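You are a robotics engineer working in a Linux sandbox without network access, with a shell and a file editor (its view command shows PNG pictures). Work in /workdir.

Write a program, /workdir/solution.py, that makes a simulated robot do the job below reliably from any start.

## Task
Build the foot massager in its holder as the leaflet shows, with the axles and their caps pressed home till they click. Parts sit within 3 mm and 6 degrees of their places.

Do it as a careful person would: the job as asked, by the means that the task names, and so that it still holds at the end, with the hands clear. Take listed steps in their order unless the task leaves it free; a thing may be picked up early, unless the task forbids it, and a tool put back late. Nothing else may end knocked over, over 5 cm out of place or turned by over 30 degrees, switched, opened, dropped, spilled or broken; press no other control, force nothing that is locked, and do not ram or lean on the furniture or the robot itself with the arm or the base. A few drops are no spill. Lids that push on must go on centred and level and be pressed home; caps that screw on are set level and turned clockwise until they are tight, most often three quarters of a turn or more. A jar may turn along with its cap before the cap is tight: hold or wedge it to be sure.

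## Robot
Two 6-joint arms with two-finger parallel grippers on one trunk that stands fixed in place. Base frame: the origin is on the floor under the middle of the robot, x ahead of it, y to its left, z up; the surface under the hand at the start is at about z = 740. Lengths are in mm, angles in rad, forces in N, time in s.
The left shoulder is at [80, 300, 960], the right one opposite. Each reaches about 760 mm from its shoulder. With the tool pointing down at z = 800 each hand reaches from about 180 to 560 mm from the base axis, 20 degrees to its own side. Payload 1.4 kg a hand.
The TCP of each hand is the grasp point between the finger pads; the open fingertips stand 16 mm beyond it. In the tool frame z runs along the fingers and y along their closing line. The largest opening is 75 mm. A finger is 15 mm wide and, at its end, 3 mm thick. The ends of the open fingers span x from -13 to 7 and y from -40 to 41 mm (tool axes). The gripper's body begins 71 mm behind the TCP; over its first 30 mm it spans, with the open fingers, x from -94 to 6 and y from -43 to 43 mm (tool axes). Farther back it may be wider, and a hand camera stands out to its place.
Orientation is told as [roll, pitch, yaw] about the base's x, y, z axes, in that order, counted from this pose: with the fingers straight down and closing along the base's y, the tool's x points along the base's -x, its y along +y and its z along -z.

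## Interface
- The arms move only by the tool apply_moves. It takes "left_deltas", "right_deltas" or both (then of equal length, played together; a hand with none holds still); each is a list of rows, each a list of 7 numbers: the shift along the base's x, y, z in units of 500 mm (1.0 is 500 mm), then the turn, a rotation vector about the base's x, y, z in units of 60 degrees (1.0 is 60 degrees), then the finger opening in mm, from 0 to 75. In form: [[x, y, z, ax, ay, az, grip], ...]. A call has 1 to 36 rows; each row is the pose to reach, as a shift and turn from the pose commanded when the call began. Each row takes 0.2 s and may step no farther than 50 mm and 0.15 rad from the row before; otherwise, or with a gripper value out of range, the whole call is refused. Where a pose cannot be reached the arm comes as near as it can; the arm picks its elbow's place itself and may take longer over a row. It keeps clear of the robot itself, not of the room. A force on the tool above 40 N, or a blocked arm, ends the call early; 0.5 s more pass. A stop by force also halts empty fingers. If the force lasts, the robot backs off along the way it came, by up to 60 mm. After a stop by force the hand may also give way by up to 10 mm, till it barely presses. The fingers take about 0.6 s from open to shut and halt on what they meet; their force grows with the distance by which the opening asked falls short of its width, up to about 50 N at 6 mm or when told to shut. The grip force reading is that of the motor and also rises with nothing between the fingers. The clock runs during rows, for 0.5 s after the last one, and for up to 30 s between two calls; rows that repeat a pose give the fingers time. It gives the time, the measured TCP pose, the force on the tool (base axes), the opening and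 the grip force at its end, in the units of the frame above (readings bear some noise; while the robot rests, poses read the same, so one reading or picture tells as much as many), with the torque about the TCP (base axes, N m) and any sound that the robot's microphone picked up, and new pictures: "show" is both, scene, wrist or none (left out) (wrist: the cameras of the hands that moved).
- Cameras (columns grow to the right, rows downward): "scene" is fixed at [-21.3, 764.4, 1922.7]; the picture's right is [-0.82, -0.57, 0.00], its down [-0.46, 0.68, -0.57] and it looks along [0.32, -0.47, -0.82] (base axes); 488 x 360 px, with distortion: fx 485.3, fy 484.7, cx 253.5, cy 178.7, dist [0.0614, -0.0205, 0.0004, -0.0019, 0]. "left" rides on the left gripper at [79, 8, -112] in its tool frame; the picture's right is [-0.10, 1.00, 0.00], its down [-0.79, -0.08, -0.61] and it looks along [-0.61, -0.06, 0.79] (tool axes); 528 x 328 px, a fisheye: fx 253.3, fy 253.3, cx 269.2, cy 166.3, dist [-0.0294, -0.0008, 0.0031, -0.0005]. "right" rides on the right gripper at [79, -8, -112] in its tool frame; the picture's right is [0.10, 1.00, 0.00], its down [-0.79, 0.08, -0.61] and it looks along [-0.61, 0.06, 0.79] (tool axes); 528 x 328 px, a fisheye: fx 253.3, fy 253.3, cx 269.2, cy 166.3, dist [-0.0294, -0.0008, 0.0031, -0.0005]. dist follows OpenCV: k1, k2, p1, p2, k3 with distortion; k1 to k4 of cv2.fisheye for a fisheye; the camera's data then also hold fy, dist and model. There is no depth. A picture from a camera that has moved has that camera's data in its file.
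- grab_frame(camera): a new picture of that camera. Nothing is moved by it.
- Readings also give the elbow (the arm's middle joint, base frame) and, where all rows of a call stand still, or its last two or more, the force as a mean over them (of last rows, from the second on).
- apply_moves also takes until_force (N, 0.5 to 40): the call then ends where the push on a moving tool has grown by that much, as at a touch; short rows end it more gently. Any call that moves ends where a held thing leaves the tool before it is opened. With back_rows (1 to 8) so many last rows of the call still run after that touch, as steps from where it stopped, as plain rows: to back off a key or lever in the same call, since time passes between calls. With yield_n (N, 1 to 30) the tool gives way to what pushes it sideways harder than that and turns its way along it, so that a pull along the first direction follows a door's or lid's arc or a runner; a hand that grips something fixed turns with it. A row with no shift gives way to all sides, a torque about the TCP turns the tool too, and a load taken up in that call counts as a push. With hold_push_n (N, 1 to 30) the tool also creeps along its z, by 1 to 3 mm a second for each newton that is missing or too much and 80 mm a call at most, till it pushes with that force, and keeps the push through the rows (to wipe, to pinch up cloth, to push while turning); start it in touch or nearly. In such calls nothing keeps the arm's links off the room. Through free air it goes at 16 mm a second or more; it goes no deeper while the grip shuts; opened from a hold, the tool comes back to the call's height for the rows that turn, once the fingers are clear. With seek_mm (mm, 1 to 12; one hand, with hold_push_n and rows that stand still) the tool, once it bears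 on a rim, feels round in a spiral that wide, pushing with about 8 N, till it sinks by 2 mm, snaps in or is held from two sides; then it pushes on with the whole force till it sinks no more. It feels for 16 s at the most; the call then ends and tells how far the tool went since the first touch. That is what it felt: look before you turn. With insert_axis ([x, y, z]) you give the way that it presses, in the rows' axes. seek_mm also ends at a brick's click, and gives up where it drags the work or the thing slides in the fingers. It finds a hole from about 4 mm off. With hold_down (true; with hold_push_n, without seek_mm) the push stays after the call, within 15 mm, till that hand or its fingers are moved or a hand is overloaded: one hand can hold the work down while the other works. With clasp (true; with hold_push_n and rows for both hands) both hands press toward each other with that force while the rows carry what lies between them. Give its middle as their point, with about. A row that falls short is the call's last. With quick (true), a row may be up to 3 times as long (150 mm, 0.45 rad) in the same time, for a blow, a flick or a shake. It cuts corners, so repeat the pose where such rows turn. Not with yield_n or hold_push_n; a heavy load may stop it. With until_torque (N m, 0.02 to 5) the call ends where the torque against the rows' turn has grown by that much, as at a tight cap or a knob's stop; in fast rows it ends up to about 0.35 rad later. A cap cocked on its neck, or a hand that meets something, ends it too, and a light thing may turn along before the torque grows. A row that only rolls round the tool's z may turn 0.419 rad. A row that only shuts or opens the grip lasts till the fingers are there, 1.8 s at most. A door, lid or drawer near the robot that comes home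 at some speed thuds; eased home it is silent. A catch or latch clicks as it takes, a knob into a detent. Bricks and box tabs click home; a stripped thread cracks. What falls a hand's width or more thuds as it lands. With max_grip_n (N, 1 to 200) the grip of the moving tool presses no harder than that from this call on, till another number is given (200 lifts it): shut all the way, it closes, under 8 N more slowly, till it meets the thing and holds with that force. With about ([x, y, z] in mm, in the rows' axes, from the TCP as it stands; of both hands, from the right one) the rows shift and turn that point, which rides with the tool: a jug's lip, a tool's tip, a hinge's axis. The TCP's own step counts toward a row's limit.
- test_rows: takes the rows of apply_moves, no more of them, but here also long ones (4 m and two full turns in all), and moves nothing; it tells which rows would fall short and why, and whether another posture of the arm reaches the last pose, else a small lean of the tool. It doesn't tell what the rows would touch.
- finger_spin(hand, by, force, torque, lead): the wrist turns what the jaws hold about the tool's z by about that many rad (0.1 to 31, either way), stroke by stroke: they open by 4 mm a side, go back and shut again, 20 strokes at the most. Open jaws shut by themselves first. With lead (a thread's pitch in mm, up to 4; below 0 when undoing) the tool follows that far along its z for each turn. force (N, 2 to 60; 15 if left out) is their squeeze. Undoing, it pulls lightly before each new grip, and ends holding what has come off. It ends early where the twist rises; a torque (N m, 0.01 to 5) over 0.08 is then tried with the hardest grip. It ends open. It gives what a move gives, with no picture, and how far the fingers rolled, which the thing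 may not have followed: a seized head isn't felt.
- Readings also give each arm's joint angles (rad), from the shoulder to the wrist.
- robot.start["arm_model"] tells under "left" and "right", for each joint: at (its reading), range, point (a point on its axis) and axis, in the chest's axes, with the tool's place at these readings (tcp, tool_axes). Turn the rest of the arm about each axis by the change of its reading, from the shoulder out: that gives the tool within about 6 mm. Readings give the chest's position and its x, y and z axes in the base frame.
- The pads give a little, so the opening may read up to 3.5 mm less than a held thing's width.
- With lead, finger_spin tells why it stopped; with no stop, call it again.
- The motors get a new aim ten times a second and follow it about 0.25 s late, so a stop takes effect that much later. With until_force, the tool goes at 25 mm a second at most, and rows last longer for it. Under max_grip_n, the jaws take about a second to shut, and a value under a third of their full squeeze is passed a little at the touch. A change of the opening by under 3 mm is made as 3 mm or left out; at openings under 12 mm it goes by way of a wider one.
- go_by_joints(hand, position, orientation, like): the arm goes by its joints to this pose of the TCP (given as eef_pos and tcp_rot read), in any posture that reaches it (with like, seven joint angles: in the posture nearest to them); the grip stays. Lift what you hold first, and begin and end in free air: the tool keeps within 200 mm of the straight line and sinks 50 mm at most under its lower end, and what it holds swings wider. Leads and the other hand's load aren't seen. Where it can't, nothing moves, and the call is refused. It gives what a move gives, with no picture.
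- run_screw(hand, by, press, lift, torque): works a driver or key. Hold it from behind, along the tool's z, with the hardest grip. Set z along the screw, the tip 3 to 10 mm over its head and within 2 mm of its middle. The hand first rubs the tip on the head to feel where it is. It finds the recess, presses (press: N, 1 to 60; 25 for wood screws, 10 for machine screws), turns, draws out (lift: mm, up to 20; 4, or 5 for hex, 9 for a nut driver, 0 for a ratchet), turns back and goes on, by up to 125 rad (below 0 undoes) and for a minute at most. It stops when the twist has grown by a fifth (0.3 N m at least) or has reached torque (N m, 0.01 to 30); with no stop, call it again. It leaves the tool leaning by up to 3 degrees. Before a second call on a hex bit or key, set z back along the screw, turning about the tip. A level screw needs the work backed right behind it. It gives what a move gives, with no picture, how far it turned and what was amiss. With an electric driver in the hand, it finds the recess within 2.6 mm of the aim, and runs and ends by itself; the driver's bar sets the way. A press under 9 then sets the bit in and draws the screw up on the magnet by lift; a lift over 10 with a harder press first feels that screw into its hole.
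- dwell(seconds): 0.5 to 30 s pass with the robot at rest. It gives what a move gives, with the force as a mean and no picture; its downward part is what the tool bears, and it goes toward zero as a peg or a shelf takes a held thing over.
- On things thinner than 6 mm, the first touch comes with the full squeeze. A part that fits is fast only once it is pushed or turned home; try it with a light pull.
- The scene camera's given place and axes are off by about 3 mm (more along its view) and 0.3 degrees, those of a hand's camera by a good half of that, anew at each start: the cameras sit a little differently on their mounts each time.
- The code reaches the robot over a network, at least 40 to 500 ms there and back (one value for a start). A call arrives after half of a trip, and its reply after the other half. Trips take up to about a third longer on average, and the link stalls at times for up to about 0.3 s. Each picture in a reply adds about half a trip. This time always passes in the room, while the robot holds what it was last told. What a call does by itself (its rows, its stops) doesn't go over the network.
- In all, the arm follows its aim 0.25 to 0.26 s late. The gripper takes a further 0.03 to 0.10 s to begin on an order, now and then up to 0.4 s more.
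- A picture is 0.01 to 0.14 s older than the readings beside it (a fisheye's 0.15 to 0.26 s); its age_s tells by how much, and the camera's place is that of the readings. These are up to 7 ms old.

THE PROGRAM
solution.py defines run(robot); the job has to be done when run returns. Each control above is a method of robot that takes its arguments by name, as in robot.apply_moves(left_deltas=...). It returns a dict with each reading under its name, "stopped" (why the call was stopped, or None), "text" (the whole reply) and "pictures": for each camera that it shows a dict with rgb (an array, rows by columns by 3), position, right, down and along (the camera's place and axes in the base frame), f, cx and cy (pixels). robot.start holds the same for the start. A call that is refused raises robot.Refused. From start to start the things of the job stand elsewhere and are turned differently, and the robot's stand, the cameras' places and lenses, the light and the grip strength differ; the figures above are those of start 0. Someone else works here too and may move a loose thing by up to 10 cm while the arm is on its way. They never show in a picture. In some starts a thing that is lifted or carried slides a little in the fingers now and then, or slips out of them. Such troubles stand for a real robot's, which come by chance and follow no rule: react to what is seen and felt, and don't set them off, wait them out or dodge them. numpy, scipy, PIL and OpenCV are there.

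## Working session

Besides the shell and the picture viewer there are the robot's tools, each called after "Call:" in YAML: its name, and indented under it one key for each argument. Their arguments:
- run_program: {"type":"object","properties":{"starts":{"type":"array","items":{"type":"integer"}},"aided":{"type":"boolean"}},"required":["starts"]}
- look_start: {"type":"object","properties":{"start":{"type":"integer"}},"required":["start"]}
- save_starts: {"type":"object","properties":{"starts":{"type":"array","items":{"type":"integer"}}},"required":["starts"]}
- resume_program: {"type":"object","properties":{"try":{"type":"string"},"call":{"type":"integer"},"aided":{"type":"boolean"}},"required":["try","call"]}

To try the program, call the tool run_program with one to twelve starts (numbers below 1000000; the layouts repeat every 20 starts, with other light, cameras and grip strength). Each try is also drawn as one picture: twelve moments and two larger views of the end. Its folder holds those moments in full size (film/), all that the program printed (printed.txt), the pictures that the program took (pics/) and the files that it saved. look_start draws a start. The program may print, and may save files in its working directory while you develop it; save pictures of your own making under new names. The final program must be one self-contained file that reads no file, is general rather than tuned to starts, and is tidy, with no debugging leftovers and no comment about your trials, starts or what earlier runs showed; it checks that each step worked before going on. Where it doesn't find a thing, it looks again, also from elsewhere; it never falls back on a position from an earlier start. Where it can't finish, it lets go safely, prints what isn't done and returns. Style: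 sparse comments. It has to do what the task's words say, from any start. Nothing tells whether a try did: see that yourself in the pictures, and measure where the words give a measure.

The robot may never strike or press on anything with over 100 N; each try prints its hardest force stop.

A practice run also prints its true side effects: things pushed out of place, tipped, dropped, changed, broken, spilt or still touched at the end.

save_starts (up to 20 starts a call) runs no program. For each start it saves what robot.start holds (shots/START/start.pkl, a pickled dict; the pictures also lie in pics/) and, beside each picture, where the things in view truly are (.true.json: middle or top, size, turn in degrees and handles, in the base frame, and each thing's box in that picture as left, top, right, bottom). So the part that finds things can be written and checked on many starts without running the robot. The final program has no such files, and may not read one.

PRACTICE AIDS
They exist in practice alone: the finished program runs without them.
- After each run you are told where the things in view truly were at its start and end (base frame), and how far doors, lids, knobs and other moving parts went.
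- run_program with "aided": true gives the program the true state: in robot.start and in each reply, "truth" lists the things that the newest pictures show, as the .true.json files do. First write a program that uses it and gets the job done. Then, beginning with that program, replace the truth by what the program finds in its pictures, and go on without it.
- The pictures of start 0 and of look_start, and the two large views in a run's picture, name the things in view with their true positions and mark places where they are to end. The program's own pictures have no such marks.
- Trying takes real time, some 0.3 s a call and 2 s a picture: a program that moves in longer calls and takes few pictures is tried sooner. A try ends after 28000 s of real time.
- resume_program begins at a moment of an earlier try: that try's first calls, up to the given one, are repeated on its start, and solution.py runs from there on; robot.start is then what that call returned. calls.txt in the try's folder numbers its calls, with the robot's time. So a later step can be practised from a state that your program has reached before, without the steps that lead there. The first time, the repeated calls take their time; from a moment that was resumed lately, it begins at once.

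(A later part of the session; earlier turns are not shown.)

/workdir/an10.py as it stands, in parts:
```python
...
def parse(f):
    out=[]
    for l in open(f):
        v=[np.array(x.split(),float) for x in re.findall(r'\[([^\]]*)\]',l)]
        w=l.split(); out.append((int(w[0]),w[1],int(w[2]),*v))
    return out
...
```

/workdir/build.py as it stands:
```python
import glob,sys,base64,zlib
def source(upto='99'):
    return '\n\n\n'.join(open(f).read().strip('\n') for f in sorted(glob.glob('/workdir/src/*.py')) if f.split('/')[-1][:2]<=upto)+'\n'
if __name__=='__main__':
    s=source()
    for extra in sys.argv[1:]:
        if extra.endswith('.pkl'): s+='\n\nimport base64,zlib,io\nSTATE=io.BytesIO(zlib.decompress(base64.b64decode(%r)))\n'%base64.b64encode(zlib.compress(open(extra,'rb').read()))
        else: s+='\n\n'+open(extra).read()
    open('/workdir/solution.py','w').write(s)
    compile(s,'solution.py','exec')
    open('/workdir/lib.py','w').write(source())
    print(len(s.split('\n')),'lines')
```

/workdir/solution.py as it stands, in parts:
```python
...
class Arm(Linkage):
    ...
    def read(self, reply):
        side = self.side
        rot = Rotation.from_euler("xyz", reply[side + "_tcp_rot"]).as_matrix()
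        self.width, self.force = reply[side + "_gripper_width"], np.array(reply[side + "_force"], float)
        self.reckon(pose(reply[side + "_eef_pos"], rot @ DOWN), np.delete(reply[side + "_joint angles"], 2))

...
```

```bash
cd /workdir && wc -l src/*.py && cat src/90_*.py
```

```text
   114 src/10_geometry.py
   105 src/20_shapes.py
   136 src/30_camera.py
    91 src/40_kinematics.py
   447 src/50_map.py
   142 src/60_arm.py
   260 src/70_rig.py
   257 src/80_plan.py
   626 src/90_job.py
  2178 total
# Slacks and spreads: three shifts in mm and three turns in rad.
ROUGH = np.array([2.5, 2.5, 2.5, 0.04, 0.04, 0.04])
FINE = np.array([0.8, 0.8, 3.0, 0.02, 0.02, 0.15])
PLUMB = np.array([1.4, 1.4, 4.0, 0.1, 0.1, 0.2])
DRAWN = np.array([3.0, 3.0, 4.0, 0.012, 0.012, 0.1])
BOARD = np.array([1, 1, 1, 1, 1, 0.1])
SEATED = np.array([0.6, 0.6, 1.2, 0.006, 0.006, 0.005])
STUCK = np.array([1.5, 1.5, 3.0, 0.02, 0.03, 0.01])
SLIDE = np.array([1.5, 0.2, 1.5, 0.01, 0.04, 0.01])
PATIENCE = 40


class Job(Rig):
    def __init__(self, robot):
        super().__init__(robot)
        self.plan, self.failures, self.slips, self.sought = Planner(self), 0, 0, 0
        self.steps = [[Seat(kind, k - len(kinds) // 2, height) for k, kind in enumerate(kinds)]
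                      for kinds, height in STEPS]
        self.seats = [seat for step in self.steps for seat in step]

    @property
    def clicked(self):
        return "snap" in self.sounds or "click" in self.sounds

    def survey(self):
        for arm in self.arms:
            self.drive(arm, np.linspace(arm.angles, self.perch(arm, np.degrees(arm.angles[0])), 10))
        self.overview(0)
        for arm in self.arms:
            for waist, roll in ((30, 0), (25, 70), (-15, -70), (-30, 0)):
                self.drive(arm, np.linspace(arm.angles, self.perch(arm, waist, roll), 10), 40)
                self.look(arm)
        self.overview(1)
        self.scour(lambda: all(len(self.map.of(family)) >= count for family, count in STOCK.items()))
        if not self.map.of("holder"):
            raise Trouble("the holder is not to be seen")
        self.holder = self.map.of("holder")[0]

    def overview(self, which):
        for arm in self.arms:
            self.park(arm, self.asides(arm)[which])
        self.look(self.scene)

    def scour(self, found):
        """Looks over the table, from above and then patch by patch, until found() holds."""
        for which in (0, 1):
            if not found():
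                self.overview(which)
        for y, x in grid((-110, 110, -330, 330, -550, 550), (280, 540)):
            if found():
                return
            arm = self.peer(np.array([x, y, TABLE]), 330, 1.0)
            if arm:
                self.look(arm)

    def peer(self, target, distance, steepness):
        """Aims the nearer hand's camera at a place on the table; gives that arm if it got there."""
        def worth(eyes):
            return -3 * np.abs(unit(eyes - target)[:, 2] - steepness) - 3.3 * np.abs(norm(eyes - target) / distance - 1)

        arm = self.arms[int(target[1] < 0)]
        self.park(self.other(arm))
        return arm if self.observe(arm, target[None], worth) else None

    def examine(self, part):
        """Finds a fallen part anew from close by, where it shows which way up it lies."""
        arm = self.peer(part.hulls()[0].mean(0), 150 + part.kind.height / 2, 0.75)
        if arm:
            known = list(self.map.things)
            self.map.lose(part)
            self.look(arm)
            for thing in self.map.things:
                thing.examined |= thing not in known

    def loose(self, kind=None):
        """The free parts of a kind, or else all that lie on the table."""
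        return [part for part in self.map.things if part.parent in (None, *self.map.of("stand"))
                and (part.kind is kind if kind else part.kind.family in ("roller", "board", "cap"))]

    def make_way(self, arm, postures):
        other = self.other(arm)
        if not self.apart(other, other.angles, [arm.balls(q, 75) for q in postures]):
            self.park(other)

    def go(self, arm, frame, *later):
        postures = arm.posture(np.array([frame, *later]))
        self.make_way(arm, postures)
        self.travel(arm, postures[0])

    def sight(self, arm, part, kind):
        self.map.loosen(part, [1, 1, 0, 0, 0, 0.02])
        self.look(arm)
        if part not in self.map.things or part.gainsaid or part.kind is not kind:
            raise Missing(f"the {kind.name} is not where it was")

    def land(self, arm, goal):
        """Takes the open hand the last bit of its way, slowly, as the fingertips may meet the table first."""
        self.glide(arm, goal, 2.5)
        if arm.force[2] > 5:
            goal = shifted(goal, np.clip(arm.frame[2, 3] - goal[2, 3], 0, 5) * UP)
            self.ease(arm)
        self.settle(arm, goal, np.zeros(3), ROUGH)

    def take(self, arm, part, goal):
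        kind, local, giver = part.kind, inverse(part.frame) @ goal, self.other(arm)
        arm.grip = OPENING[kind.family]
        part.tries += 1
        if part is giver.load:
            self.drive(arm, self.route(arm, arm.posture(approach(kind, goal))))
        else:
            self.go(arm, approach(kind, goal), goal)
        self.sight(arm, part, kind)
        if np.isinf(self.plan.strain(arm, (part.frame @ local)[None], arm.grip, 0, skip=[part])[0]):
            raise Trouble(f"something is in the way of the {kind.name}")
        self.glide(arm, bump(arm.frame, 0.75 * gap(part.frame @ local, arm.frame)))
        self.sight(arm, part, kind)
        self.land(arm, part.frame @ local)
        self.grip(arm, 0)
        if not arm.holds(kind):
            self.grip(arm, OPENING[kind.family])
            self.glide(arm, approach(kind, arm.frame))
            raise Missing(f"the {kind.name} is not between the fingers")
        self.map.hand_over(part, arm)
        arm.load, part.tries = part, 0
        self.map.loosen(part, np.r_[0.7, 2, 0.7, np.array([0.03, 0.02, 0.03]) * (kind is not CAP)])
        if part is giver.load:
            giver.load = None
            self.let_go(giver, kind)
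        self.measure(arm)

    def fetch(self, parts, seat, now=True):
        arm, part, goal = self.plan.fetch(parts, seat, now)
        stand = part.parent
        try:
            self.take(arm, part, goal)
        except Missing:
            if stand and part.tries > 1 and part in self.map.things:
                self.lose(part)
            raise
        if stand:
            self.draw_out(arm, stand)
        else:
            self.lift(arm, 52)
        return arm

    def draw_out(self, arm, stand):
        """A tilted axle jams and takes the stand along. The hand nods as it rises, so it sets out leaning back."""
        part, pitch = arm.load, arm.chain(arm.q)[2][1]
        start = pose(part.place, spin(-0.02 * pitch) @ turn(2, heading(part.frame))) @ inverse(part.local)
        self.map.loosen(stand, [4, 4, 0, 0, 0, 0.05])
        with contextlib.suppress(Trouble):
            self.settle(arm, start, part.local[:3, 3], DRAWN)
            self.lift(arm, 52)
        if arm.holds(AXLE) and arm.frame[2, 3] < start[2, 3] + 32:
            with contextlib.suppress(Trouble):
                self.glide(arm, start, 8)
            self.map.hand_over(part, stand)
            arm.load, part.tries = None, 1
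            self.let_go(arm, AXLE)
            raise Trouble("the axle sticks in the stand")

    def supply(self, seat):
        """Gets a part for the seat into a hand."""
        self.look(self.scene)
        self.scour(lambda: self.loose(seat.kind) and (self.sought == self.slips or not self.map.lost))
        self.sought = self.slips
        for part in self.loose(seat.kind):
            if part.fallen and not part.examined and part in self.map.things:
                self.examine(part)
        for part in self.loose(seat.kind):
            self.plan.orient(part)
        if len(self.loose(seat.kind)) == 1:
            obstacle = self.plan.obstacle(self.loose(seat.kind)[0], self.loose())
            if obstacle:
                self.set_aside(obstacle)
        return self.fetch(self.loose(seat.kind), seat)

    def seat_for(self, part):
        return [seat for seat in self.seats if seat.kind is part.kind][-1]

    def set_aside(self, part):
        self.put_down(self.fetch([part], self.seat_for(part), now=False))

    def put_down(self, arm):
        self.leave(arm, self.plan.deliver(arm, self.seat_for(arm.load), now=False)[1])

    def hand_on(self, arm, seat):
        give, take = self.plan.meeting(arm, seat)
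        local = inverse(give @ arm.load.local) @ take
        self.go(arm, give)
        self.ease(arm)
        self.check(arm, [arm])
        self.take(self.other(arm), arm.load, arm.load.frame @ local)

    def lift(self, arm, height):
        lifted = shifted(arm.frame, height * UP)
        for _ in range(3):
            if lifted[2, 3] - arm.frame[2, 3] > 6:
                self.glide(arm, lifted, 10)

    def check(self, arm, eyes):
        """Finds the load anew in the fingers, where it may have slid."""
        part = arm.load
        if arm.holds(part.kind):
            modes = lever(part.local[:3, 3]).T * np.repeat([1, part.kind is not CAP], 3)[:, None]
            self.map.loosen(part, SLIDE[:, None] * modes)
            slips = np.vstack([SLIDE[:, None] * modes / 2, 0.07 * modes[4], 7 * arm.frame[2, :3] @ modes[:3]])
            self.map.fit(self.measure(*eyes), [part], [(part, slips)])
        if not arm.holds(part.kind):
            raise Trouble(f"the {part.kind.name} has slipped out")

    def let_go(self, arm, kind):
        self.grip(arm, 2 * kind.block[1] + 16)
        self.glide(arm, approach(kind, arm.frame))

    def leave(self, arm, goal):
        part = arm.load
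        spot = goal @ part.local
        self.go(arm, shifted(goal, 45 * UP), goal)
        self.check(arm, [arm])
        self.glide(arm, shifted(spot, 6 * UP) @ inverse(part.local))
        self.settle(arm, shifted(spot, -1 * UP) @ inverse(part.local), np.zeros(3), ROUGH)
        place = np.r_[part.place[:2], TABLE + part.kind.block[1] * (lean(spot) > 45)]
        self.map.put(part, None, pose(place, spot[:3, :3]), [3, 3, 0.15, 0.002, 0.002, 0.06])
        arm.load = None
        self.let_go(arm, part.kind)
        self.look(arm)

    def framework(self):
        """The seats of the axles and boards that stand in the holder."""
        return [seat for seat in self.seats if seat.part and seat.part.parent is self.holder]

    def sway(self):
        """Allows for the axles to lean: they do so at a touch and stay so, and each board ties them closer."""
        seats, modes = self.framework(), np.zeros((len(self.map.doubt), 3))
        for seat in seats:
            rise = seat.height + AXLE_DEPTH
            modes[seat.part.index, :2] = lever(rise * UP)[:, 3:5]
            if seat.kind is AXLE:
                modes[seat.part.index[3], 2] = seat.slot
                self.map.loosen(seat.part, np.array([0, 0, 0, 0.012, 0.012, 0]) / 4 ** max(len(seats) - 3, 0))
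            else:
                modes[seat.part.index[4:], 1:] = np.diag([0, -rise / PITCH])
        self.map.doubt += 0.008 ** 2 * modes @ modes.T

    def enter(self, seat):
        """Enters the part in the map at its seat; rollers and caps go with their axle."""
        if seat.kind.family in ("roller", "cap"):
            axle = self.steps[0][seat.slot + 1]
            self.map.put(seat.part, axle.part, inverse(axle.local) @ seat.local, SEATED)
        else:
            self.map.put(seat.part, self.holder, seat.local, SEATED)

    def release(self, arm, seat):
        """Lets go of the load at its seat; a rail that is not heard to land may have stuck where it was."""
        part, held = seat.part, inverse(self.holder.frame) @ seat.part.frame
        arm.load = None
        self.enter(seat)
        self.let_go(arm, seat.kind)
        if seat.kind is RAIL and "thud" not in self.sounds:
            self.map.put(part, self.holder, held, STUCK)
            self.map.fit([self.view(arm)], [part])
            if part.support > 0.3:
                seat.done = False
            else:
                self.enter(seat)

    def offset(self, seat):
        """How far the top of a fitted part is off its place, in the holder's axes."""
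        top = seat.kind.height * UP
        return carry(inverse(self.holder.frame @ seat.local) @ seat.part.frame, top) - top

    def splay(self):
        """The step that centres a board over the axles, and how far the worst tip is then off its hole."""
        tips = np.array([self.offset(axle)[:2] for axle in self.steps[0]])
        yaw = (tips[2, 1] - tips[0, 1]) / 2 / PITCH
        tips[:, 1] -= yaw * PITCH * np.array([-1, 0, 1])
        middle = (tips.min(0) + tips.max(0)) / 2
        return np.r_[middle, 0, 0, 0, yaw], norm(tips - middle).max()

    def mouth(self, seat, plumb=False):
        """Where the underside of the part first meets what it fits on or in; with plumb, were all upright."""
        local = seat.local @ pose(seat.entry * UP)
        if seat.kind is CAP and not plumb:
            board = self.steps[-2][0]
            local[:2, 3] = carry(board.part.local @ inverse(board.local), local[:3, 3])[:2]
        elif seat.kind.family == "board" and not plumb:
            local = bump(local, self.splay()[0])
        elif seat.kind.family == "roller" and not plumb:
            local = shifted(local, self.offset(self.steps[0][seat.slot + 1]))
        return self.holder.frame @ local

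    def aligned(self, arm, seat, rise, plumb=False):
        """The tool pose that holds the load on the axis of its seat, this far above the mouth."""
        mouth = self.mouth(seat, plumb)
        yaw = heading(inverse(mouth) @ arm.load.frame)
        if seat.kind.family == "board":
            yaw = np.pi * round(yaw / np.pi)
        return mouth @ standing(0, 0, yaw, rise) @ inverse(arm.load.local)

    def depth(self, arm, seat):
        """How far the load has passed the mouth; of a board, its highest hole."""
        holes = grid((-PITCH, PITCH), (0,), (0,)) * (seat.kind.family == "board")
        return -carry(inverse(self.mouth(seat)) @ arm.load.frame, holes)[:, 2].max()

    def backdrop(self, eyes, point):
        """For each eye, how near its line of sight passes the parts that lie behind the point."""
        spots = point + unit(point - eyes)[:, None] * np.arange(40, 500, 20)[:, None]
        return np.min([block_distance(carry(inverse(thing.frame), spots), thing.kind.block).min(1)
                       for thing in self.map.things if thing.kind is not LEAFLET and thing.parent not in self.arms], 0)

    def watch(self, arm, seat, postures):
        """Brings the other camera to where it sees the mouth from the side."""
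        other, target = self.other(arm), self.mouth(seat)[:3, 3]
        sight = unit((target - (arm.truly(postures[0]) @ arm.camera)[:3, 3]) * [1, 1, 0])

        def worth(eyes):
            way = unit(target - eyes)
            merit = -np.abs(norm(target - eyes) - 190) / 100 - 2 * np.abs(way @ sight) - 2 * np.abs(way[:, 2] + 0.4)
            if seat.kind is AXLE:
                merit += self.backdrop(eyes, target + 0.9 * seat.hover * UP).clip(0, 20) / 20 * (abs(way @ sight) < 0.7)
            return merit

        targets = target + grid((0,), (0,), (-30, seat.hover + 10))
        if seat.kind is RAIL:
            targets = np.vstack([targets, carry(self.mouth(seat), grid((-PITCH, PITCH), (0,), (0,)))])
        if not other.load and self.observe(other, targets, worth, [arm.balls(q, 50) for q in postures]):
            return [arm, other]
        self.make_way(arm, postures)
        return [arm]

    def swing(self, arm, seat, rise):
        """The posture from which the shoulder alone, which keeps to its arc, lowers the load into the mouth."""
        q = arm.posture(self.aligned(arm, seat, 0))
        rate = lever(arm.load.place - arm.frame[:3, 3]) @ arm.jacobian(q) @ SHOULDER
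        return q + SHOULDER * rise / rate[2], rate

    def line_up(self, arm, seat, eyes):
        """Holds the load just over the mouth; after a miss, a little aside, each time another way."""
        self.sway()
        self.check(arm, eyes)
        self.drive(arm, np.linspace(arm.angles, self.swing(arm, seat, 11)[0], 8)[1:], 8)
        self.ease(arm)
        aside = turn(2, 2.4 * seat.misses)[0] * min(0.6 * seat.misses, 1.6)
        slack = FINE * BOARD ** (seat.kind.family == "board")
        for _ in range(4):
            self.measure(*eyes)
            q, rate = self.swing(arm, seat, 7)
            if seat.kind is RAIL and self.splay()[1] > 2.1 + self.plan.whim:
                raise Trouble("the axles lean too far for the rail")
            if self.settle(arm, shifted(arm.truly(q), aside), arm.load.local[:3, 3], slack, rate) < 3:
                break

    def dip(self, arm, seat, depth):
        """Lowers the load by the shoulder alone, to this depth or until something holds it up."""
        start, first, rate = arm.q, self.depth(arm, seat), self.swing(arm, seat, 0)[1][2]
        aim, reached = start + SHOULDER * arm.drag(start), first
        for stride in (max(4.5 - first, 3), *[3 if seat.kind in PUSH else 14] * 4):
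            give = (start - arm.q)[1] * rate - (reached - first)
            if reached > depth - 1 or give > (3.5 if reached < 4 or seat.kind is AXLE else 7):
                break
            aim = aim - SHOULDER * min(stride, depth - reached) / rate
            self.send(arm, arm.spaced(np.array([arm.aim, aim]), 4))
            reached = self.depth(arm, seat)
            if arm.force[2] > 4.5:
                break

    def true_up(self, arm, seat):
        """Draws the axles upright by the load that sits on them."""
        local = arm.load.local
        point = carry(local, inverse(local)[2, 3] * UP)
        slack = PLUMB * BOARD ** (seat.kind.family == "board")
        with contextlib.suppress(Trouble):
            if self.settle(arm, self.aligned(arm, seat, -self.depth(arm, seat), plumb=True), point, slack):
                tied = seat.kind.family == "board" or len(self.framework()) > 3
                for other in self.framework():
                    if tied or other.slot == seat.slot:
                        self.enter(other)
                self.sway()

    def press(self, arm, least, most):
        """Pushes the load straight down, harder and harder, till it clicks."""
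        start = arm.q.copy()
        least, most = np.minimum([least, most], arm.might(arm.q[None])[0])
        with contextlib.suppress(Trouble):
            for force in np.linspace(least, most, int((most - least) / 3.5) + 2):
                if self.clicked or arm.force[2] > 33:
                    break
                self.send(arm, arm.spaced(np.array([arm.aim, arm.pushing(start, force)]), 10), rest=2)
        with contextlib.suppress(Trouble):
            self.send(arm, arm.spaced(np.array([arm.aim, (arm.q + start) / 2]), 15))
        return self.clicked

    def thread(self, arm, seat, eyes):
        """Rollers and boards slide home by themselves once they are well on all their axles."""
        board = seat.kind.family == "board"
        self.dip(arm, seat, max(THREAD, self.depth(arm, seat) + 10))
        if board:
            self.check(arm, eyes)
        seat.done = self.depth(arm, seat) > (12 if board else 7)
        seat.part = arm.load if seat.done else None
        if seat.done:
            self.true_up(arm, seat)

    def plant(self, arm, seat, eyes):
        """An axle that has gone in but has not clicked stays in: pulling it would lift the base board."""
        if seat.done:
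            return self.true_up(arm, seat)
        if not seat.part:
            self.dip(arm, seat, 12)
            touch = self.depth(arm, seat)
            if touch > 10 or not self.press(arm, 8, 18) and self.depth(arm, seat) < touch + 2:
                arm.load.local = arm.load.local @ pose((touch - 1) * UP)
                return
        seat.part = arm.load
        seat.done = self.clicked or self.press(arm, 18, PUSH[AXLE])

    def cap(self, arm, seat, eyes):
        """A cap is pressed with the axles upright, and they are left so."""
        if not seat.part:
            self.dip(arm, seat, 5.5)
            self.measure(*eyes)
            if self.depth(arm, seat) < 3.5:
                return
        seat.part = arm.load
        with contextlib.suppress(Trouble):
            if not seat.done:
                self.true_up(arm, seat)
                self.dip(arm, seat, 8)
                self.press(arm, 8, PUSH[CAP])
                self.sway()
                self.check(arm, eyes)
            if seat.done or self.clicked or self.depth(arm, seat) > 5:
                self.true_up(arm, seat)
            else:
                seat.part = None
        seat.done |= self.clicked

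    def attach(self, arm, seat, eyes):
        self.sounds = ""
        {AXLE: self.plant, CAP: self.cap}.get(seat.kind, self.thread)(arm, seat, eyes)
        if not seat.part:
            seat.misses += 1
            self.glide(arm, self.aligned(arm, seat, seat.hover - 15), 8)

    def fit(self, arm, seat, goal):
        rises = seat.entry + np.array([[seat.hover], [-min(THREAD, seat.entry)]])
        postures = arm.posture(shifted(goal, rises * UP))
        postures = np.vstack([postures, arm.pushing(postures[1], PUSH.get(seat.kind, 0) * np.array([[0.5], [1]]))])
        self.make_way(arm, postures[:1])
        self.travel(arm, postures[0])
        try:
            eyes = self.watch(arm, seat, postures)
            for _ in range(4):
                self.line_up(arm, seat, eyes)
                self.attach(arm, seat, eyes)
                if seat.part:
                    return
            raise Trouble(f"{seat} does not go on")
        finally:
            # What slips out over its place may fall into it; the next look will tell.
            if not arm.holds(seat.kind):
                seat.part = arm.load
            if seat.part:
                self.release(arm, seat)

    def redo(self, seat):
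        """Grips a part that is already in the massager, to set it right."""
        part = seat.part
        goal, arm = self.plan.take_over(part)
        postures = arm.pushing(arm.posture(goal), PUSH.get(seat.kind, 0) * np.array([[0], [0.5], [1]]))
        self.make_way(arm, postures)
        self.sway()
        try:
            self.take(arm, part, goal)
        except Missing:
            if part.tries > 1 and not seat.done:
                self.lose(part)
            raise
        try:
            self.attach(arm, seat, self.watch(arm, seat, postures))
        finally:
            if seat.part:
                self.release(arm, seat)

    def crooked(self, seats, limit):
        """The seat, if any, whose part leans off its place by more than the limit."""
        worst = max(seats, key=lambda seat: norm(self.offset(seat)[:2]))
        return worst if norm(self.offset(worst)[:2]) > limit else None

    def lose(self, part):
        self.map.lose(part)
        self.slips += 1
        for seat in self.seats:
            if seat.part is part:
                seat.part, seat.done = None, False

    def recover(self):
        """Notes what has slipped out of a hand, and lifts the hands clear."""
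        for arm in self.arms:
            with contextlib.suppress(Trouble):
                if arm.load:
                    self.ease(arm)
            if arm.load and not arm.holds(arm.load.kind):
                self.lose(arm.load)
                arm.load = None
            with contextlib.suppress(Trouble):
                if not arm.load and arm.grip == 0:
                    self.grip(arm, min(arm.width + 16, 75))
                if arm.frame[2, 3] < TABLE + 290:
                    self.lift(arm, 40)

    def advance(self, seat):
        """Takes the next step toward filling the seat."""
        if seat.part and seat.kind not in PUSH:
            self.inspect([seat])
        if seat.part:
            return seat.done or self.redo(seat)
        arm = next((arm for arm in self.arms if arm.load), None) or self.supply(seat)
        if arm.load.kind is not seat.kind:
            return self.put_down(arm)
        action, goal = self.plan.deliver(arm, seat)
        if action == "fit":
            self.fit(arm, seat, goal)
        elif action == "pass":
            self.hand_on(arm, seat)
        else:
            self.leave(arm, goal)

    def attempt(self, step, *arguments):
        try:
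            step(*arguments)
            return True
        except Trouble as trouble:
            self.failures += 1
            if self.failures > PATIENCE:
                raise
            print(f"Trying again: {trouble}.")
            self.recover()
            return False

    def straighten(self, seats, limit):
        for _ in seats:
            if self.crooked(seats, limit):
                self.attempt(self.redo, self.crooked(seats, limit))

    def mount(self, seat):
        self.plan.whim = 0.0
        for _ in range(12):
            if not seat.done and not self.attempt(self.advance, seat):
                self.plan.whim += 0.7
                if seat.kind is RAIL and any(arm.load for arm in self.arms):
                    self.straighten(self.steps[0], 1.5)
        if not seat.done:
            raise Trouble(f"{seat} could not be fitted")

    def clear_up(self):
        """Moves the parts that the massager would cut off."""
        for _ in range(6):
            arm = next((arm for arm in self.arms if arm.load), None)
            part = arm or next(filter(self.plan.stranded, self.loose()), None)
            if not part:
                return
            self.attempt(self.put_down if arm else self.set_aside, part)

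    def inspect(self, step):
        """Looks at the parts of a step from the front, for any that has stuck on the way down."""
        middle = carry(self.holder.frame, (BASE_TOP + max(step[0].height, 0) + step[0].kind.height / 2) * UP)
        front = self.holder.frame[:3, 1] * -np.sign(self.holder.frame[0, 1])
        targets = middle + grid((0,), (-65, 65), (-20, 30))

        def worth(eyes):
            way = unit(eyes - middle)
            return -np.abs(norm(eyes - middle) - 220) / 100 + 3 * way @ front - 2 * np.abs(way[:, 2] - 0.3)

        arm = self.arms[int(middle[1] < 0)]
        self.park(self.other(arm))
        if self.observe(arm, targets, worth):
            self.sway()
            view, = self.measure(arm)
            for seat in step if step[0].kind not in PUSH else ():
                if self.map.vacant(view, seat.part):
                    self.map.fit([view], astray=[(seat.part, np.array([1, 1, seat.entry / 2, 0.01, 0.03, 0.01]))])
                seat.done = self.offset(seat)[2] < 4
                if self.map.vacant(view, seat.part):
                    self.lose(seat.part)

    def build(self):
        if not self.holder:
            self.survey()
            self.clear_up()
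        for step in self.steps:
            rounds = itertools.count(1)
            while not all(seat.done for seat in step):
                if next(rounds) > 4:
                    raise Trouble(f"the {step[0].kind.name} and its like do not stay in place")
                for seat in step[::-1]:
                    self.mount(seat)
                self.attempt(self.inspect, step)
        for _ in range(2):
            if self.crooked(self.steps[-1], 2.0):
                self.attempt(self.redo, self.crooked(self.steps[-1], 2.0))
                self.attempt(self.inspect, self.steps[-1])

    def withdraw(self):
        """Sets down what a hand still holds and takes both hands out of the way."""
        for arm in self.arms * 2:
            try:
                if arm.load:
                    self.leave(arm, self.plan.unload(arm))
            except Trouble:
                self.recover()
        for arm in self.arms * 2:
            with contextlib.suppress(Trouble):
                self.park(arm)


def run(robot):
    job = Job(robot)
    try:
        job.build()
    except Trouble as trouble:
        print(f"Giving up: {trouble}.")
    job.withdraw()
    undone = [str(seat) for seat in job.seats if not seat.done]
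    print("Not fitted: " + "; ".join(undone) + "." if undone else "The massager is built.")
```

```bash
cd /workdir && python3 build.py && python3 -c "import ast;ast.parse(open('solution.py').read())" && wc solution.py && head -40 solution.py && grep -n "print(" solution.py && grep -n "open(\|pickle\|truth" solution.py; cp solution.py final_037.py; nproc; ls runs | tail -5; df -h /workdir | tail -1
```

```text
2187 lines
  2186  12824 107418 solution.py
"""Builds the foot massager: axles, rollers, rail, rollers, end board and caps, as the leaflet shows."""
import contextlib
import functools
import itertools

import cv2
import numpy as np
from scipy.spatial.distance import cdist
from scipy.spatial.transform import Rotation

TABLE = 740.0
UP = np.array([0.0, 0.0, 1.0])
DOWN = np.diag([-1.0, 1.0, -1.0])


class Trouble(Exception):
    """A step did not work."""


class Blocked(Trouble):
    """An arm finds no free way."""


class Missing(Trouble):
    """A part is not where it should be."""


def norm(v):
    return np.linalg.norm(v, axis=-1)


def unit(v):
    return v / (norm(v)[..., None] + 1e-12)


def turn(axis, angle):
    c, s = np.cos(angle), np.sin(angle)
    rot = np.zeros(np.shape(angle) + (3, 3))
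    i, j = (axis + 1) % 3, (axis + 2) % 3
    rot[..., axis, axis] = 1
2098:            print(f"Trying again: {trouble}.")
2183:        print(f"Giving up: {trouble}.")
2186:    print("Not fitted: " + "; ".join(undone) + "." if undone else "The massager is built.")
2
032_start41
033_start41
034_start41
035_start41
036_start45
/dev/vda        252G  5.1G   77G   7% /
```

Call:
run_program:
  starts: [48,50,51,52,53,54]

```text
start 48: the program ran to its end; ended at 1541 s after 712 calls; force stops 0; side effects: none; picture: runs/037_start48/film.png
truly, at the start (base frame, mm): ribbed roller middle [350.0, 219.0, 761.0], turned -137.0 degrees; knobbed roller middle [396.0, 308.0, 761.0], turned 39.0 degrees; ribbed roller middle [272.0, 236.0, 761.0], turned -60.0 degrees; knobbed roller middle [331.0, -114.0, 761.0], turned 156.0 degrees; ribbed roller middle [291.0, 361.0, 761.0], turned 134.0 degrees; knobbed roller middle [531.0, 364.0, 761.0], turned 106.0 degrees; middle rail middle [294.0, 30.0, 747.0], turned 31.0 degrees; knobbed roller middle [241.0, -169.0, 761.0], turned -81.0 degrees; ribbed roller middle [540.0, 14.0, 761.0], turned 39.0 degrees; knobbed roller middle [592.0, 130.0, 761.0], turned 179.0 degrees; ribbed roller middle [317.0, -183.0, 761.0], turned -161.0 degrees; knobbed roller middle [206.0, 210.0, 761.0], turned 21.0 degrees; ribbed roller middle [536.0, 221.0, 761.0], turned -72.0 degrees; end board middle [370.0, 533.0, 749.0], turned 10.0 degrees; wooden axle middle [664.0, -112.0, 860.0], turned -123.0 degrees; wooden axle middle [638.0, -152.0, 860.0], turned -123.0 degrees
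truly, at the end (base frame, mm): ribbed roller middle [430.0, 146.0, 925.0], turned -139.0 degrees; knobbed roller middle [429.0, 147.0, 883.0], turned 41.0 degrees; ribbed roller middle [429.0, 55.0, 925.0], turned -72.0 degrees; knobbed roller middle [429.0, 146.0, 827.0], turned 165.0 degrees; ribbed roller middle [430.0, 100.0, 883.0], turned -17.0 degrees; knobbed roller middle [430.0, 101.0, 785.0], turned 55.0 degrees; middle rail middle [429.0, 100.0, 855.0], turned -90.0 degrees; knobbed roller middle [430.0, 54.0, 883.0], turned -8.0 degrees; ribbed roller middle [429.0, 100.0, 827.0], turned 70.0 degrees; knobbed roller middle [429.0, 54.0, 827.0], turned 149.0 degrees; ribbed roller middle [429.0, 54.0, 785.0], turned -128.0 degrees; knobbed roller middle [430.0, 100.0, 925.0], turned 94.0 degrees; ribbed roller middle [430.0, 146.0, 785.0], turned -131.0 degrees; end board middle [429.0, 100.0, 955.0], turned -90.0 degrees; axle cap middle [429.0, 54.0, 973.0], turned 99.0 degrees; axle cap middle [429.0, 100.0, 973.0], turned -122.0 degrees
The massager is built.

start 50: the program ran to its end; ended at 1235 s after 692 calls; force stops 0; side effects: none; picture: runs/037_start50/film.png
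truly, at the start (base frame, mm): ribbed roller middle [454.0, 170.0, 761.0], turned 142.0 degrees; knobbed roller middle [297.0, -142.0, 761.0], turned -135.0 degrees; ribbed roller middle [581.0, -113.0, 761.0], turned 43.0 degrees; knobbed roller middle [687.0, -321.0, 761.0], turned -73.0 degrees; ribbed roller middle [548.0, 1.0, 761.0], turned 176.0 degrees; knobbed roller middle [391.0, 240.0, 761.0], turned 147.0 degrees; middle rail middle [386.0, -388.0, 747.0], turned 84.0 degrees; knobbed roller middle [309.0, -452.0, 761.0], turned -141.0 degrees; ribbed roller middle [611.0, 146.0, 761.0], turned -29.0 degrees; knobbed roller middle [303.0, -556.0, 761.0], turned -84.0 degrees; ribbed roller middle [477.0, -408.0, 761.0], turned -31.0 degrees; knobbed roller middle [533.0, 84.0, 761.0], turned 52.0 degrees; ribbed roller middle [466.0, 22.0, 761.0], turned -71.0 degrees; end board middle [325.0, 77.0, 749.0], turned -112.0 degrees; wooden axle middle [575.0, -348.0, 860.0], turned -86.0 degrees; wooden axle middle [579.0, -396.0, 860.0], turned -86.0 degrees
truly, at the end (base frame, mm): ribbed roller middle [479.0, -197.0, 785.0], turned 148.0 degrees; knobbed roller middle [479.0, -150.0, 925.0], turned -168.0 degrees; ribbed roller middle [479.0, -150.0, 883.0], turned 111.0 degrees; knobbed roller middle [480.0, -196.0, 883.0], turned 15.0 degrees; ribbed roller middle [479.0, -105.0, 925.0], turned -132.0 degrees; knobbed roller middle [479.0, -104.0, 883.0], turned 131.0 degrees; middle rail middle [479.0, -150.0, 855.0], turned -90.0 degrees; knobbed roller middle [479.0, -197.0, 827.0], turned -60.0 degrees; ribbed roller middle [479.0, -197.0, 925.0], turned -8.0 degrees; knobbed roller middle [479.0, -150.0, 785.0], turned -23.0 degrees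; ribbed roller middle [479.0, -150.0, 827.0], turned 97.0 degrees; knobbed roller middle [479.0, -104.0, 827.0], turned 115.0 degrees; ribbed roller middle [480.0, -104.0, 785.0], turned -56.0 degrees; end board middle [479.0, -150.0, 955.0], turned -90.0 degrees; axle cap middle [480.0, -151.0, 973.0], turned 137.0 degrees; axle cap middle [480.0, -105.0, 973.0], turned -67.0 degrees
Trying again: the knobbed roller is not where it was.
The massager is built.

start 51: the program ran to its end; ended at 1208 s after 737 calls; force stops 0; side effects: none; picture: runs/037_start51/film.png
truly, at the start (base frame, mm): ribbed roller middle [613.0, 141.0, 761.0], turned 48.0 degrees; knobbed roller middle [630.0, -1.0, 761.0], turned 164.0 degrees; ribbed roller middle [280.0, 204.0, 761.0], turned -93.0 degrees; knobbed roller middle [471.0, -12.0, 761.0], turned 176.0 degrees; ribbed roller middle [451.0, 318.0, 761.0], turned -169.0 degrees; knobbed roller middle [385.0, 256.0, 761.0], turned -180.0 degrees; middle rail middle [334.0, -49.0, 747.0], turned -42.0 degrees; knobbed roller middle [715.0, -137.0, 761.0], turned -83.0 degrees; ribbed roller middle [622.0, 501.0, 761.0], turned 34.0 degrees; knobbed roller middle [352.0, 190.0, 761.0], turned 166.0 degrees; ribbed roller middle [364.0, -160.0, 761.0], turned 7.0 degrees; knobbed roller middle [525.0, 472.0, 761.0], turned 159.0 degrees; ribbed roller middle [270.0, 344.0, 761.0], turned 176.0 degrees; end board middle [333.0, 416.0, 749.0], turned -90.0 degrees; wooden axle middle [577.0, -92.0, 860.0], turned -98.0 degrees; wooden axle middle [571.0, -139.0, 860.0], turned -98.0 degrees
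truly, at the end (base frame, mm): ribbed roller middle [479.0, 149.0, 827.0], turned 6.0 degrees; knobbed roller middle [479.0, 103.0, 883.0], turned 91.0 degrees; ribbed roller middle [479.0, 104.0, 785.0], turned -84.0 degrees; knobbed roller middle [479.0, 196.0, 827.0], turned 90.0 degrees; ribbed roller middle [479.0, 195.0, 925.0], turned -164.0 degrees; knobbed roller middle [479.0, 196.0, 883.0], turned 174.0 degrees; middle rail middle [479.0, 150.0, 855.0], turned -90.0 degrees; knobbed roller middle [479.0, 150.0, 925.0], turned -80.0 degrees; ribbed roller middle [479.0, 150.0, 883.0], turned -49.0 degrees; knobbed roller middle [480.0, 103.0, 827.0], turned 72.0 degrees; ribbed roller middle [479.0, 195.0, 785.0], turned 31.0 degrees; knobbed roller middle [479.0, 150.0, 785.0], turned 43.0 degrees; ribbed roller middle [480.0, 103.0, 925.0], turned -157.0 degrees; end board middle [479.0, 150.0, 955.0], turned 90.0 degrees; axle cap middle [479.0, 104.0, 973.0], turned -92.0 degrees; axle cap middle [479.0, 150.0, 973.0], turned 73.0 degrees
The massager is built.

start 52: the program ran to its end; ended at 1418 s after 834 calls; force stops 0; side effects: none; picture: runs/037_start52/film.png
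truly, at the start (base frame, mm): ribbed roller middle [518.0, 217.0, 761.0], turned -133.0 degrees; knobbed roller middle [471.0, 86.0, 761.0], turned -107.0 degrees; ribbed roller middle [403.0, 185.0, 761.0], turned 121.0 degrees; knobbed roller middle [474.0, -313.0, 761.0], turned -75.0 degrees; ribbed roller middle [571.0, 361.0, 761.0], turned -119.0 degrees; knobbed roller middle [645.0, -4.0, 761.0], turned -146.0 degrees; middle rail middle [405.0, -90.0, 747.0], turned -87.0 degrees; knobbed roller middle [433.0, -482.0, 761.0], turned -78.0 degrees; ribbed roller middle [333.0, -162.0, 761.0], turned 63.0 degrees; knobbed roller middle [630.0, -116.0, 761.0], turned 157.0 degrees; ribbed roller middle [437.0, -241.0, 761.0], turned -95.0 degrees; knobbed roller middle [553.0, 90.0, 761.0], turned -9.0 degrees; ribbed roller middle [490.0, 297.0, 761.0], turned 159.0 degrees; end board middle [321.0, 89.0, 749.0], turned 91.0 degrees; wooden axle middle [652.0, -348.0, 860.0], turned -107.0 degrees; wooden axle middle [638.0, -394.0, 860.0], turned -107.0 degrees
truly, at the end (base frame, mm): ribbed roller middle [529.0, -54.0, 925.0], turned 157.0 degrees; knobbed roller middle [529.0, -146.0, 827.0], turned -92.0 degrees; ribbed roller middle [529.0, -101.0, 827.0], turned 107.0 degrees; knobbed roller middle [529.0, -101.0, 785.0], turned 41.0 degrees; ribbed roller middle [529.0, -101.0, 883.0], turned -149.0 degrees; knobbed roller middle [529.0, -100.0, 925.0], turned -157.0 degrees; middle rail middle [529.0, -100.0, 855.0], turned -90.0 degrees; knobbed roller middle [529.0, -54.0, 883.0], turned -25.0 degrees; ribbed roller middle [529.0, -54.0, 785.0], turned 52.0 degrees; knobbed roller middle [529.0, -147.0, 883.0], turned 134.0 degrees;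 ribbed roller middle [529.0, -146.0, 785.0], turned -99.0 degrees; knobbed roller middle [529.0, -55.0, 827.0], turned -59.0 degrees; ribbed roller middle [529.0, -146.0, 925.0], turned 141.0 degrees; end board middle [529.0, -101.0, 955.0], turned 90.0 degrees; axle cap middle [530.0, -101.0, 973.0], turned -19.0 degrees; axle cap middle [530.0, -147.0, 973.0], turned -1.0 degrees
Trying again: the left arm was held back.
The massager is built.

start 53: the program ran to its end; ended at 1321 s after 776 calls; force stops 0; side effects: none; picture: runs/037_start53/film.png
truly, at the start (base frame, mm): ribbed roller middle [482.0, 170.0, 761.0], turned 60.0 degrees; knobbed roller middle [579.0, -81.0, 761.0], turned 89.0 degrees; ribbed roller middle [468.0, 38.0, 761.0], turned 36.0 degrees; knobbed roller middle [355.0, -360.0, 761.0], turned -163.0 degrees; ribbed roller middle [591.0, 238.0, 761.0], turned 109.0 degrees; knobbed roller middle [327.0, 227.0, 761.0], turned -35.0 degrees; middle rail middle [333.0, -284.0, 747.0], turned 179.0 degrees; knobbed roller middle [633.0, -196.0, 761.0], turned -134.0 degrees; ribbed roller middle [603.0, 121.0, 761.0], turned -166.0 degrees; knobbed roller middle [350.0, -142.0, 761.0], turned 128.0 degrees; ribbed roller middle [603.0, -535.0, 761.0], turned -150.0 degrees; knobbed roller middle [600.0, 52.0, 761.0], turned 73.0 degrees; ribbed roller middle [555.0, -282.0, 761.0], turned 104.0 degrees; end board middle [345.0, 45.0, 749.0], turned -69.0 degrees; wooden axle middle [494.0, -371.0, 860.0], turned -95.0 degrees; wooden axle middle [490.0, -419.0, 860.0], turned -95.0 degrees
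truly, at the end (base frame, mm): ribbed roller middle [480.0, -151.0, 827.0], turned 57.0 degrees; knobbed roller middle [480.0, -152.0, 925.0], turned 87.0 degrees; ribbed roller middle [480.0, -104.0, 785.0], turned 47.0 degrees; knobbed roller middle [479.0, -197.0, 827.0], turned -38.0 degrees; ribbed roller middle [479.0, -197.0, 925.0], turned 70.0 degrees; knobbed roller middle [480.0, -151.0, 785.0], turned -28.0 degrees; middle rail middle [479.0, -151.0, 855.0], turned 91.0 degrees; knobbed roller middle [479.0, -105.0, 883.0], turned -127.0 degrees; ribbed roller middle [480.0, -105.0, 925.0], turned -163.0 degrees; knobbed roller middle [480.0, -105.0, 827.0], turned -138.0 degrees; ribbed roller middle [479.0, -197.0, 785.0], turned -122.0 degrees; knobbed roller middle [479.0, -196.0, 883.0], turned 107.0 degrees; ribbed roller middle [480.0, -151.0, 883.0], turned 168.0 degrees; end board middle [479.0, -151.0, 955.0], turned -90.0 degrees; axle cap middle [479.0, -197.0, 973.0], turned 65.0 degrees; axle cap middle [479.0, -105.0, 973.0], turned -54.0 degrees
The massager is built.

start 54: the program ran to its end; ended at 1119 s after 677 calls; force stops 0; side effects: none; picture: runs/037_start54/film.png
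truly, at the start (base frame, mm): ribbed roller middle [542.0, 27.0, 761.0], turned 5.0 degrees; knobbed roller middle [479.0, -60.0, 761.0], turned -180.0 degrees; ribbed roller middle [280.0, 203.0, 761.0], turned -149.0 degrees; knobbed roller middle [221.0, -199.0, 761.0], turned -74.0 degrees; ribbed roller middle [406.0, 230.0, 761.0], turned 178.0 degrees; knobbed roller middle [499.0, 106.0, 761.0], turned -36.0 degrees; middle rail middle [237.0, 24.0, 747.0], turned 128.0 degrees; knobbed roller middle [306.0, -166.0, 761.0], turned 130.0 degrees; ribbed roller middle [463.0, 309.0, 761.0], turned -42.0 degrees; knobbed roller middle [595.0, -231.0, 761.0], turned 93.0 degrees; ribbed roller middle [236.0, -132.0, 761.0], turned 94.0 degrees; knobbed roller middle [520.0, 240.0, 761.0], turned 160.0 degrees; ribbed roller middle [487.0, 406.0, 761.0], turned 60.0 degrees; end board middle [342.0, 368.0, 749.0], turned 106.0 degrees; wooden axle middle [479.0, -148.0, 860.0], turned -91.0 degrees; wooden axle middle [478.0, -196.0, 860.0], turned -91.0 degrees
truly, at the end (base frame, mm): ribbed roller middle [379.0, 95.0, 925.0], turned 44.0 degrees; knobbed roller middle [379.0, 4.0, 883.0], turned 119.0 degrees; ribbed roller middle [379.0, 4.0, 785.0], turned -163.0 degrees; knobbed roller middle [380.0, 50.0, 925.0], turned -9.0 degrees; ribbed roller middle [380.0, 50.0, 883.0], turned 77.0 degrees; knobbed roller middle [379.0, 4.0, 827.0], turned -41.0 degrees; middle rail middle [379.0, 50.0, 855.0], turned 90.0 degrees; knobbed roller middle [379.0, 95.0, 883.0], turned 121.0 degrees; ribbed roller middle [379.0, 50.0, 827.0], turned -161.0 degrees; knobbed roller middle [379.0, 96.0, 827.0], turned 145.0 degrees; ribbed roller middle [380.0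, 4.0, 925.0], turned 140.0 degrees; knobbed roller middle [379.0, 49.0, 785.0], turned 156.0 degrees; ribbed roller middle [380.0, 96.0, 785.0], turned 22.0 degrees; end board middle [379.0, 50.0, 955.0], turned 90.0 degrees; axle cap middle [379.0, 49.0, 973.0], turned 34.0 degrees; axle cap middle [379.0, 3.0, 973.0], turned 140.0 degrees
The massager is built.
```

```bash
cd /workdir && cmp solution.py final_037.py && echo same && ls runs | tail -8 && ls runs/037_start48 runs/037_start48/film && cat runs/037_start5*/printed.txt
```

```text
same
035_start41
036_start45
037_start48
037_start50
037_start51
037_start52
037_start53
037_start54
runs/037_start48:
calls.txt
film
film.png
pics
printed.txt
solution.py

runs/037_start48/film:
00_0s.png
01_51s.png
02_131s.png
03_200s.png
04_300s.png
05_539s.png
06_665s.png
07_897s.png
08_1018s.png
09_1150s.png
10_1392s.png
11_1541s.png
Trying again: the knobbed roller is not where it was.
The massager is built.
The massager is built.
Trying again: the left arm was held back.
The massager is built.
The massager is built.
The massager is built.
```

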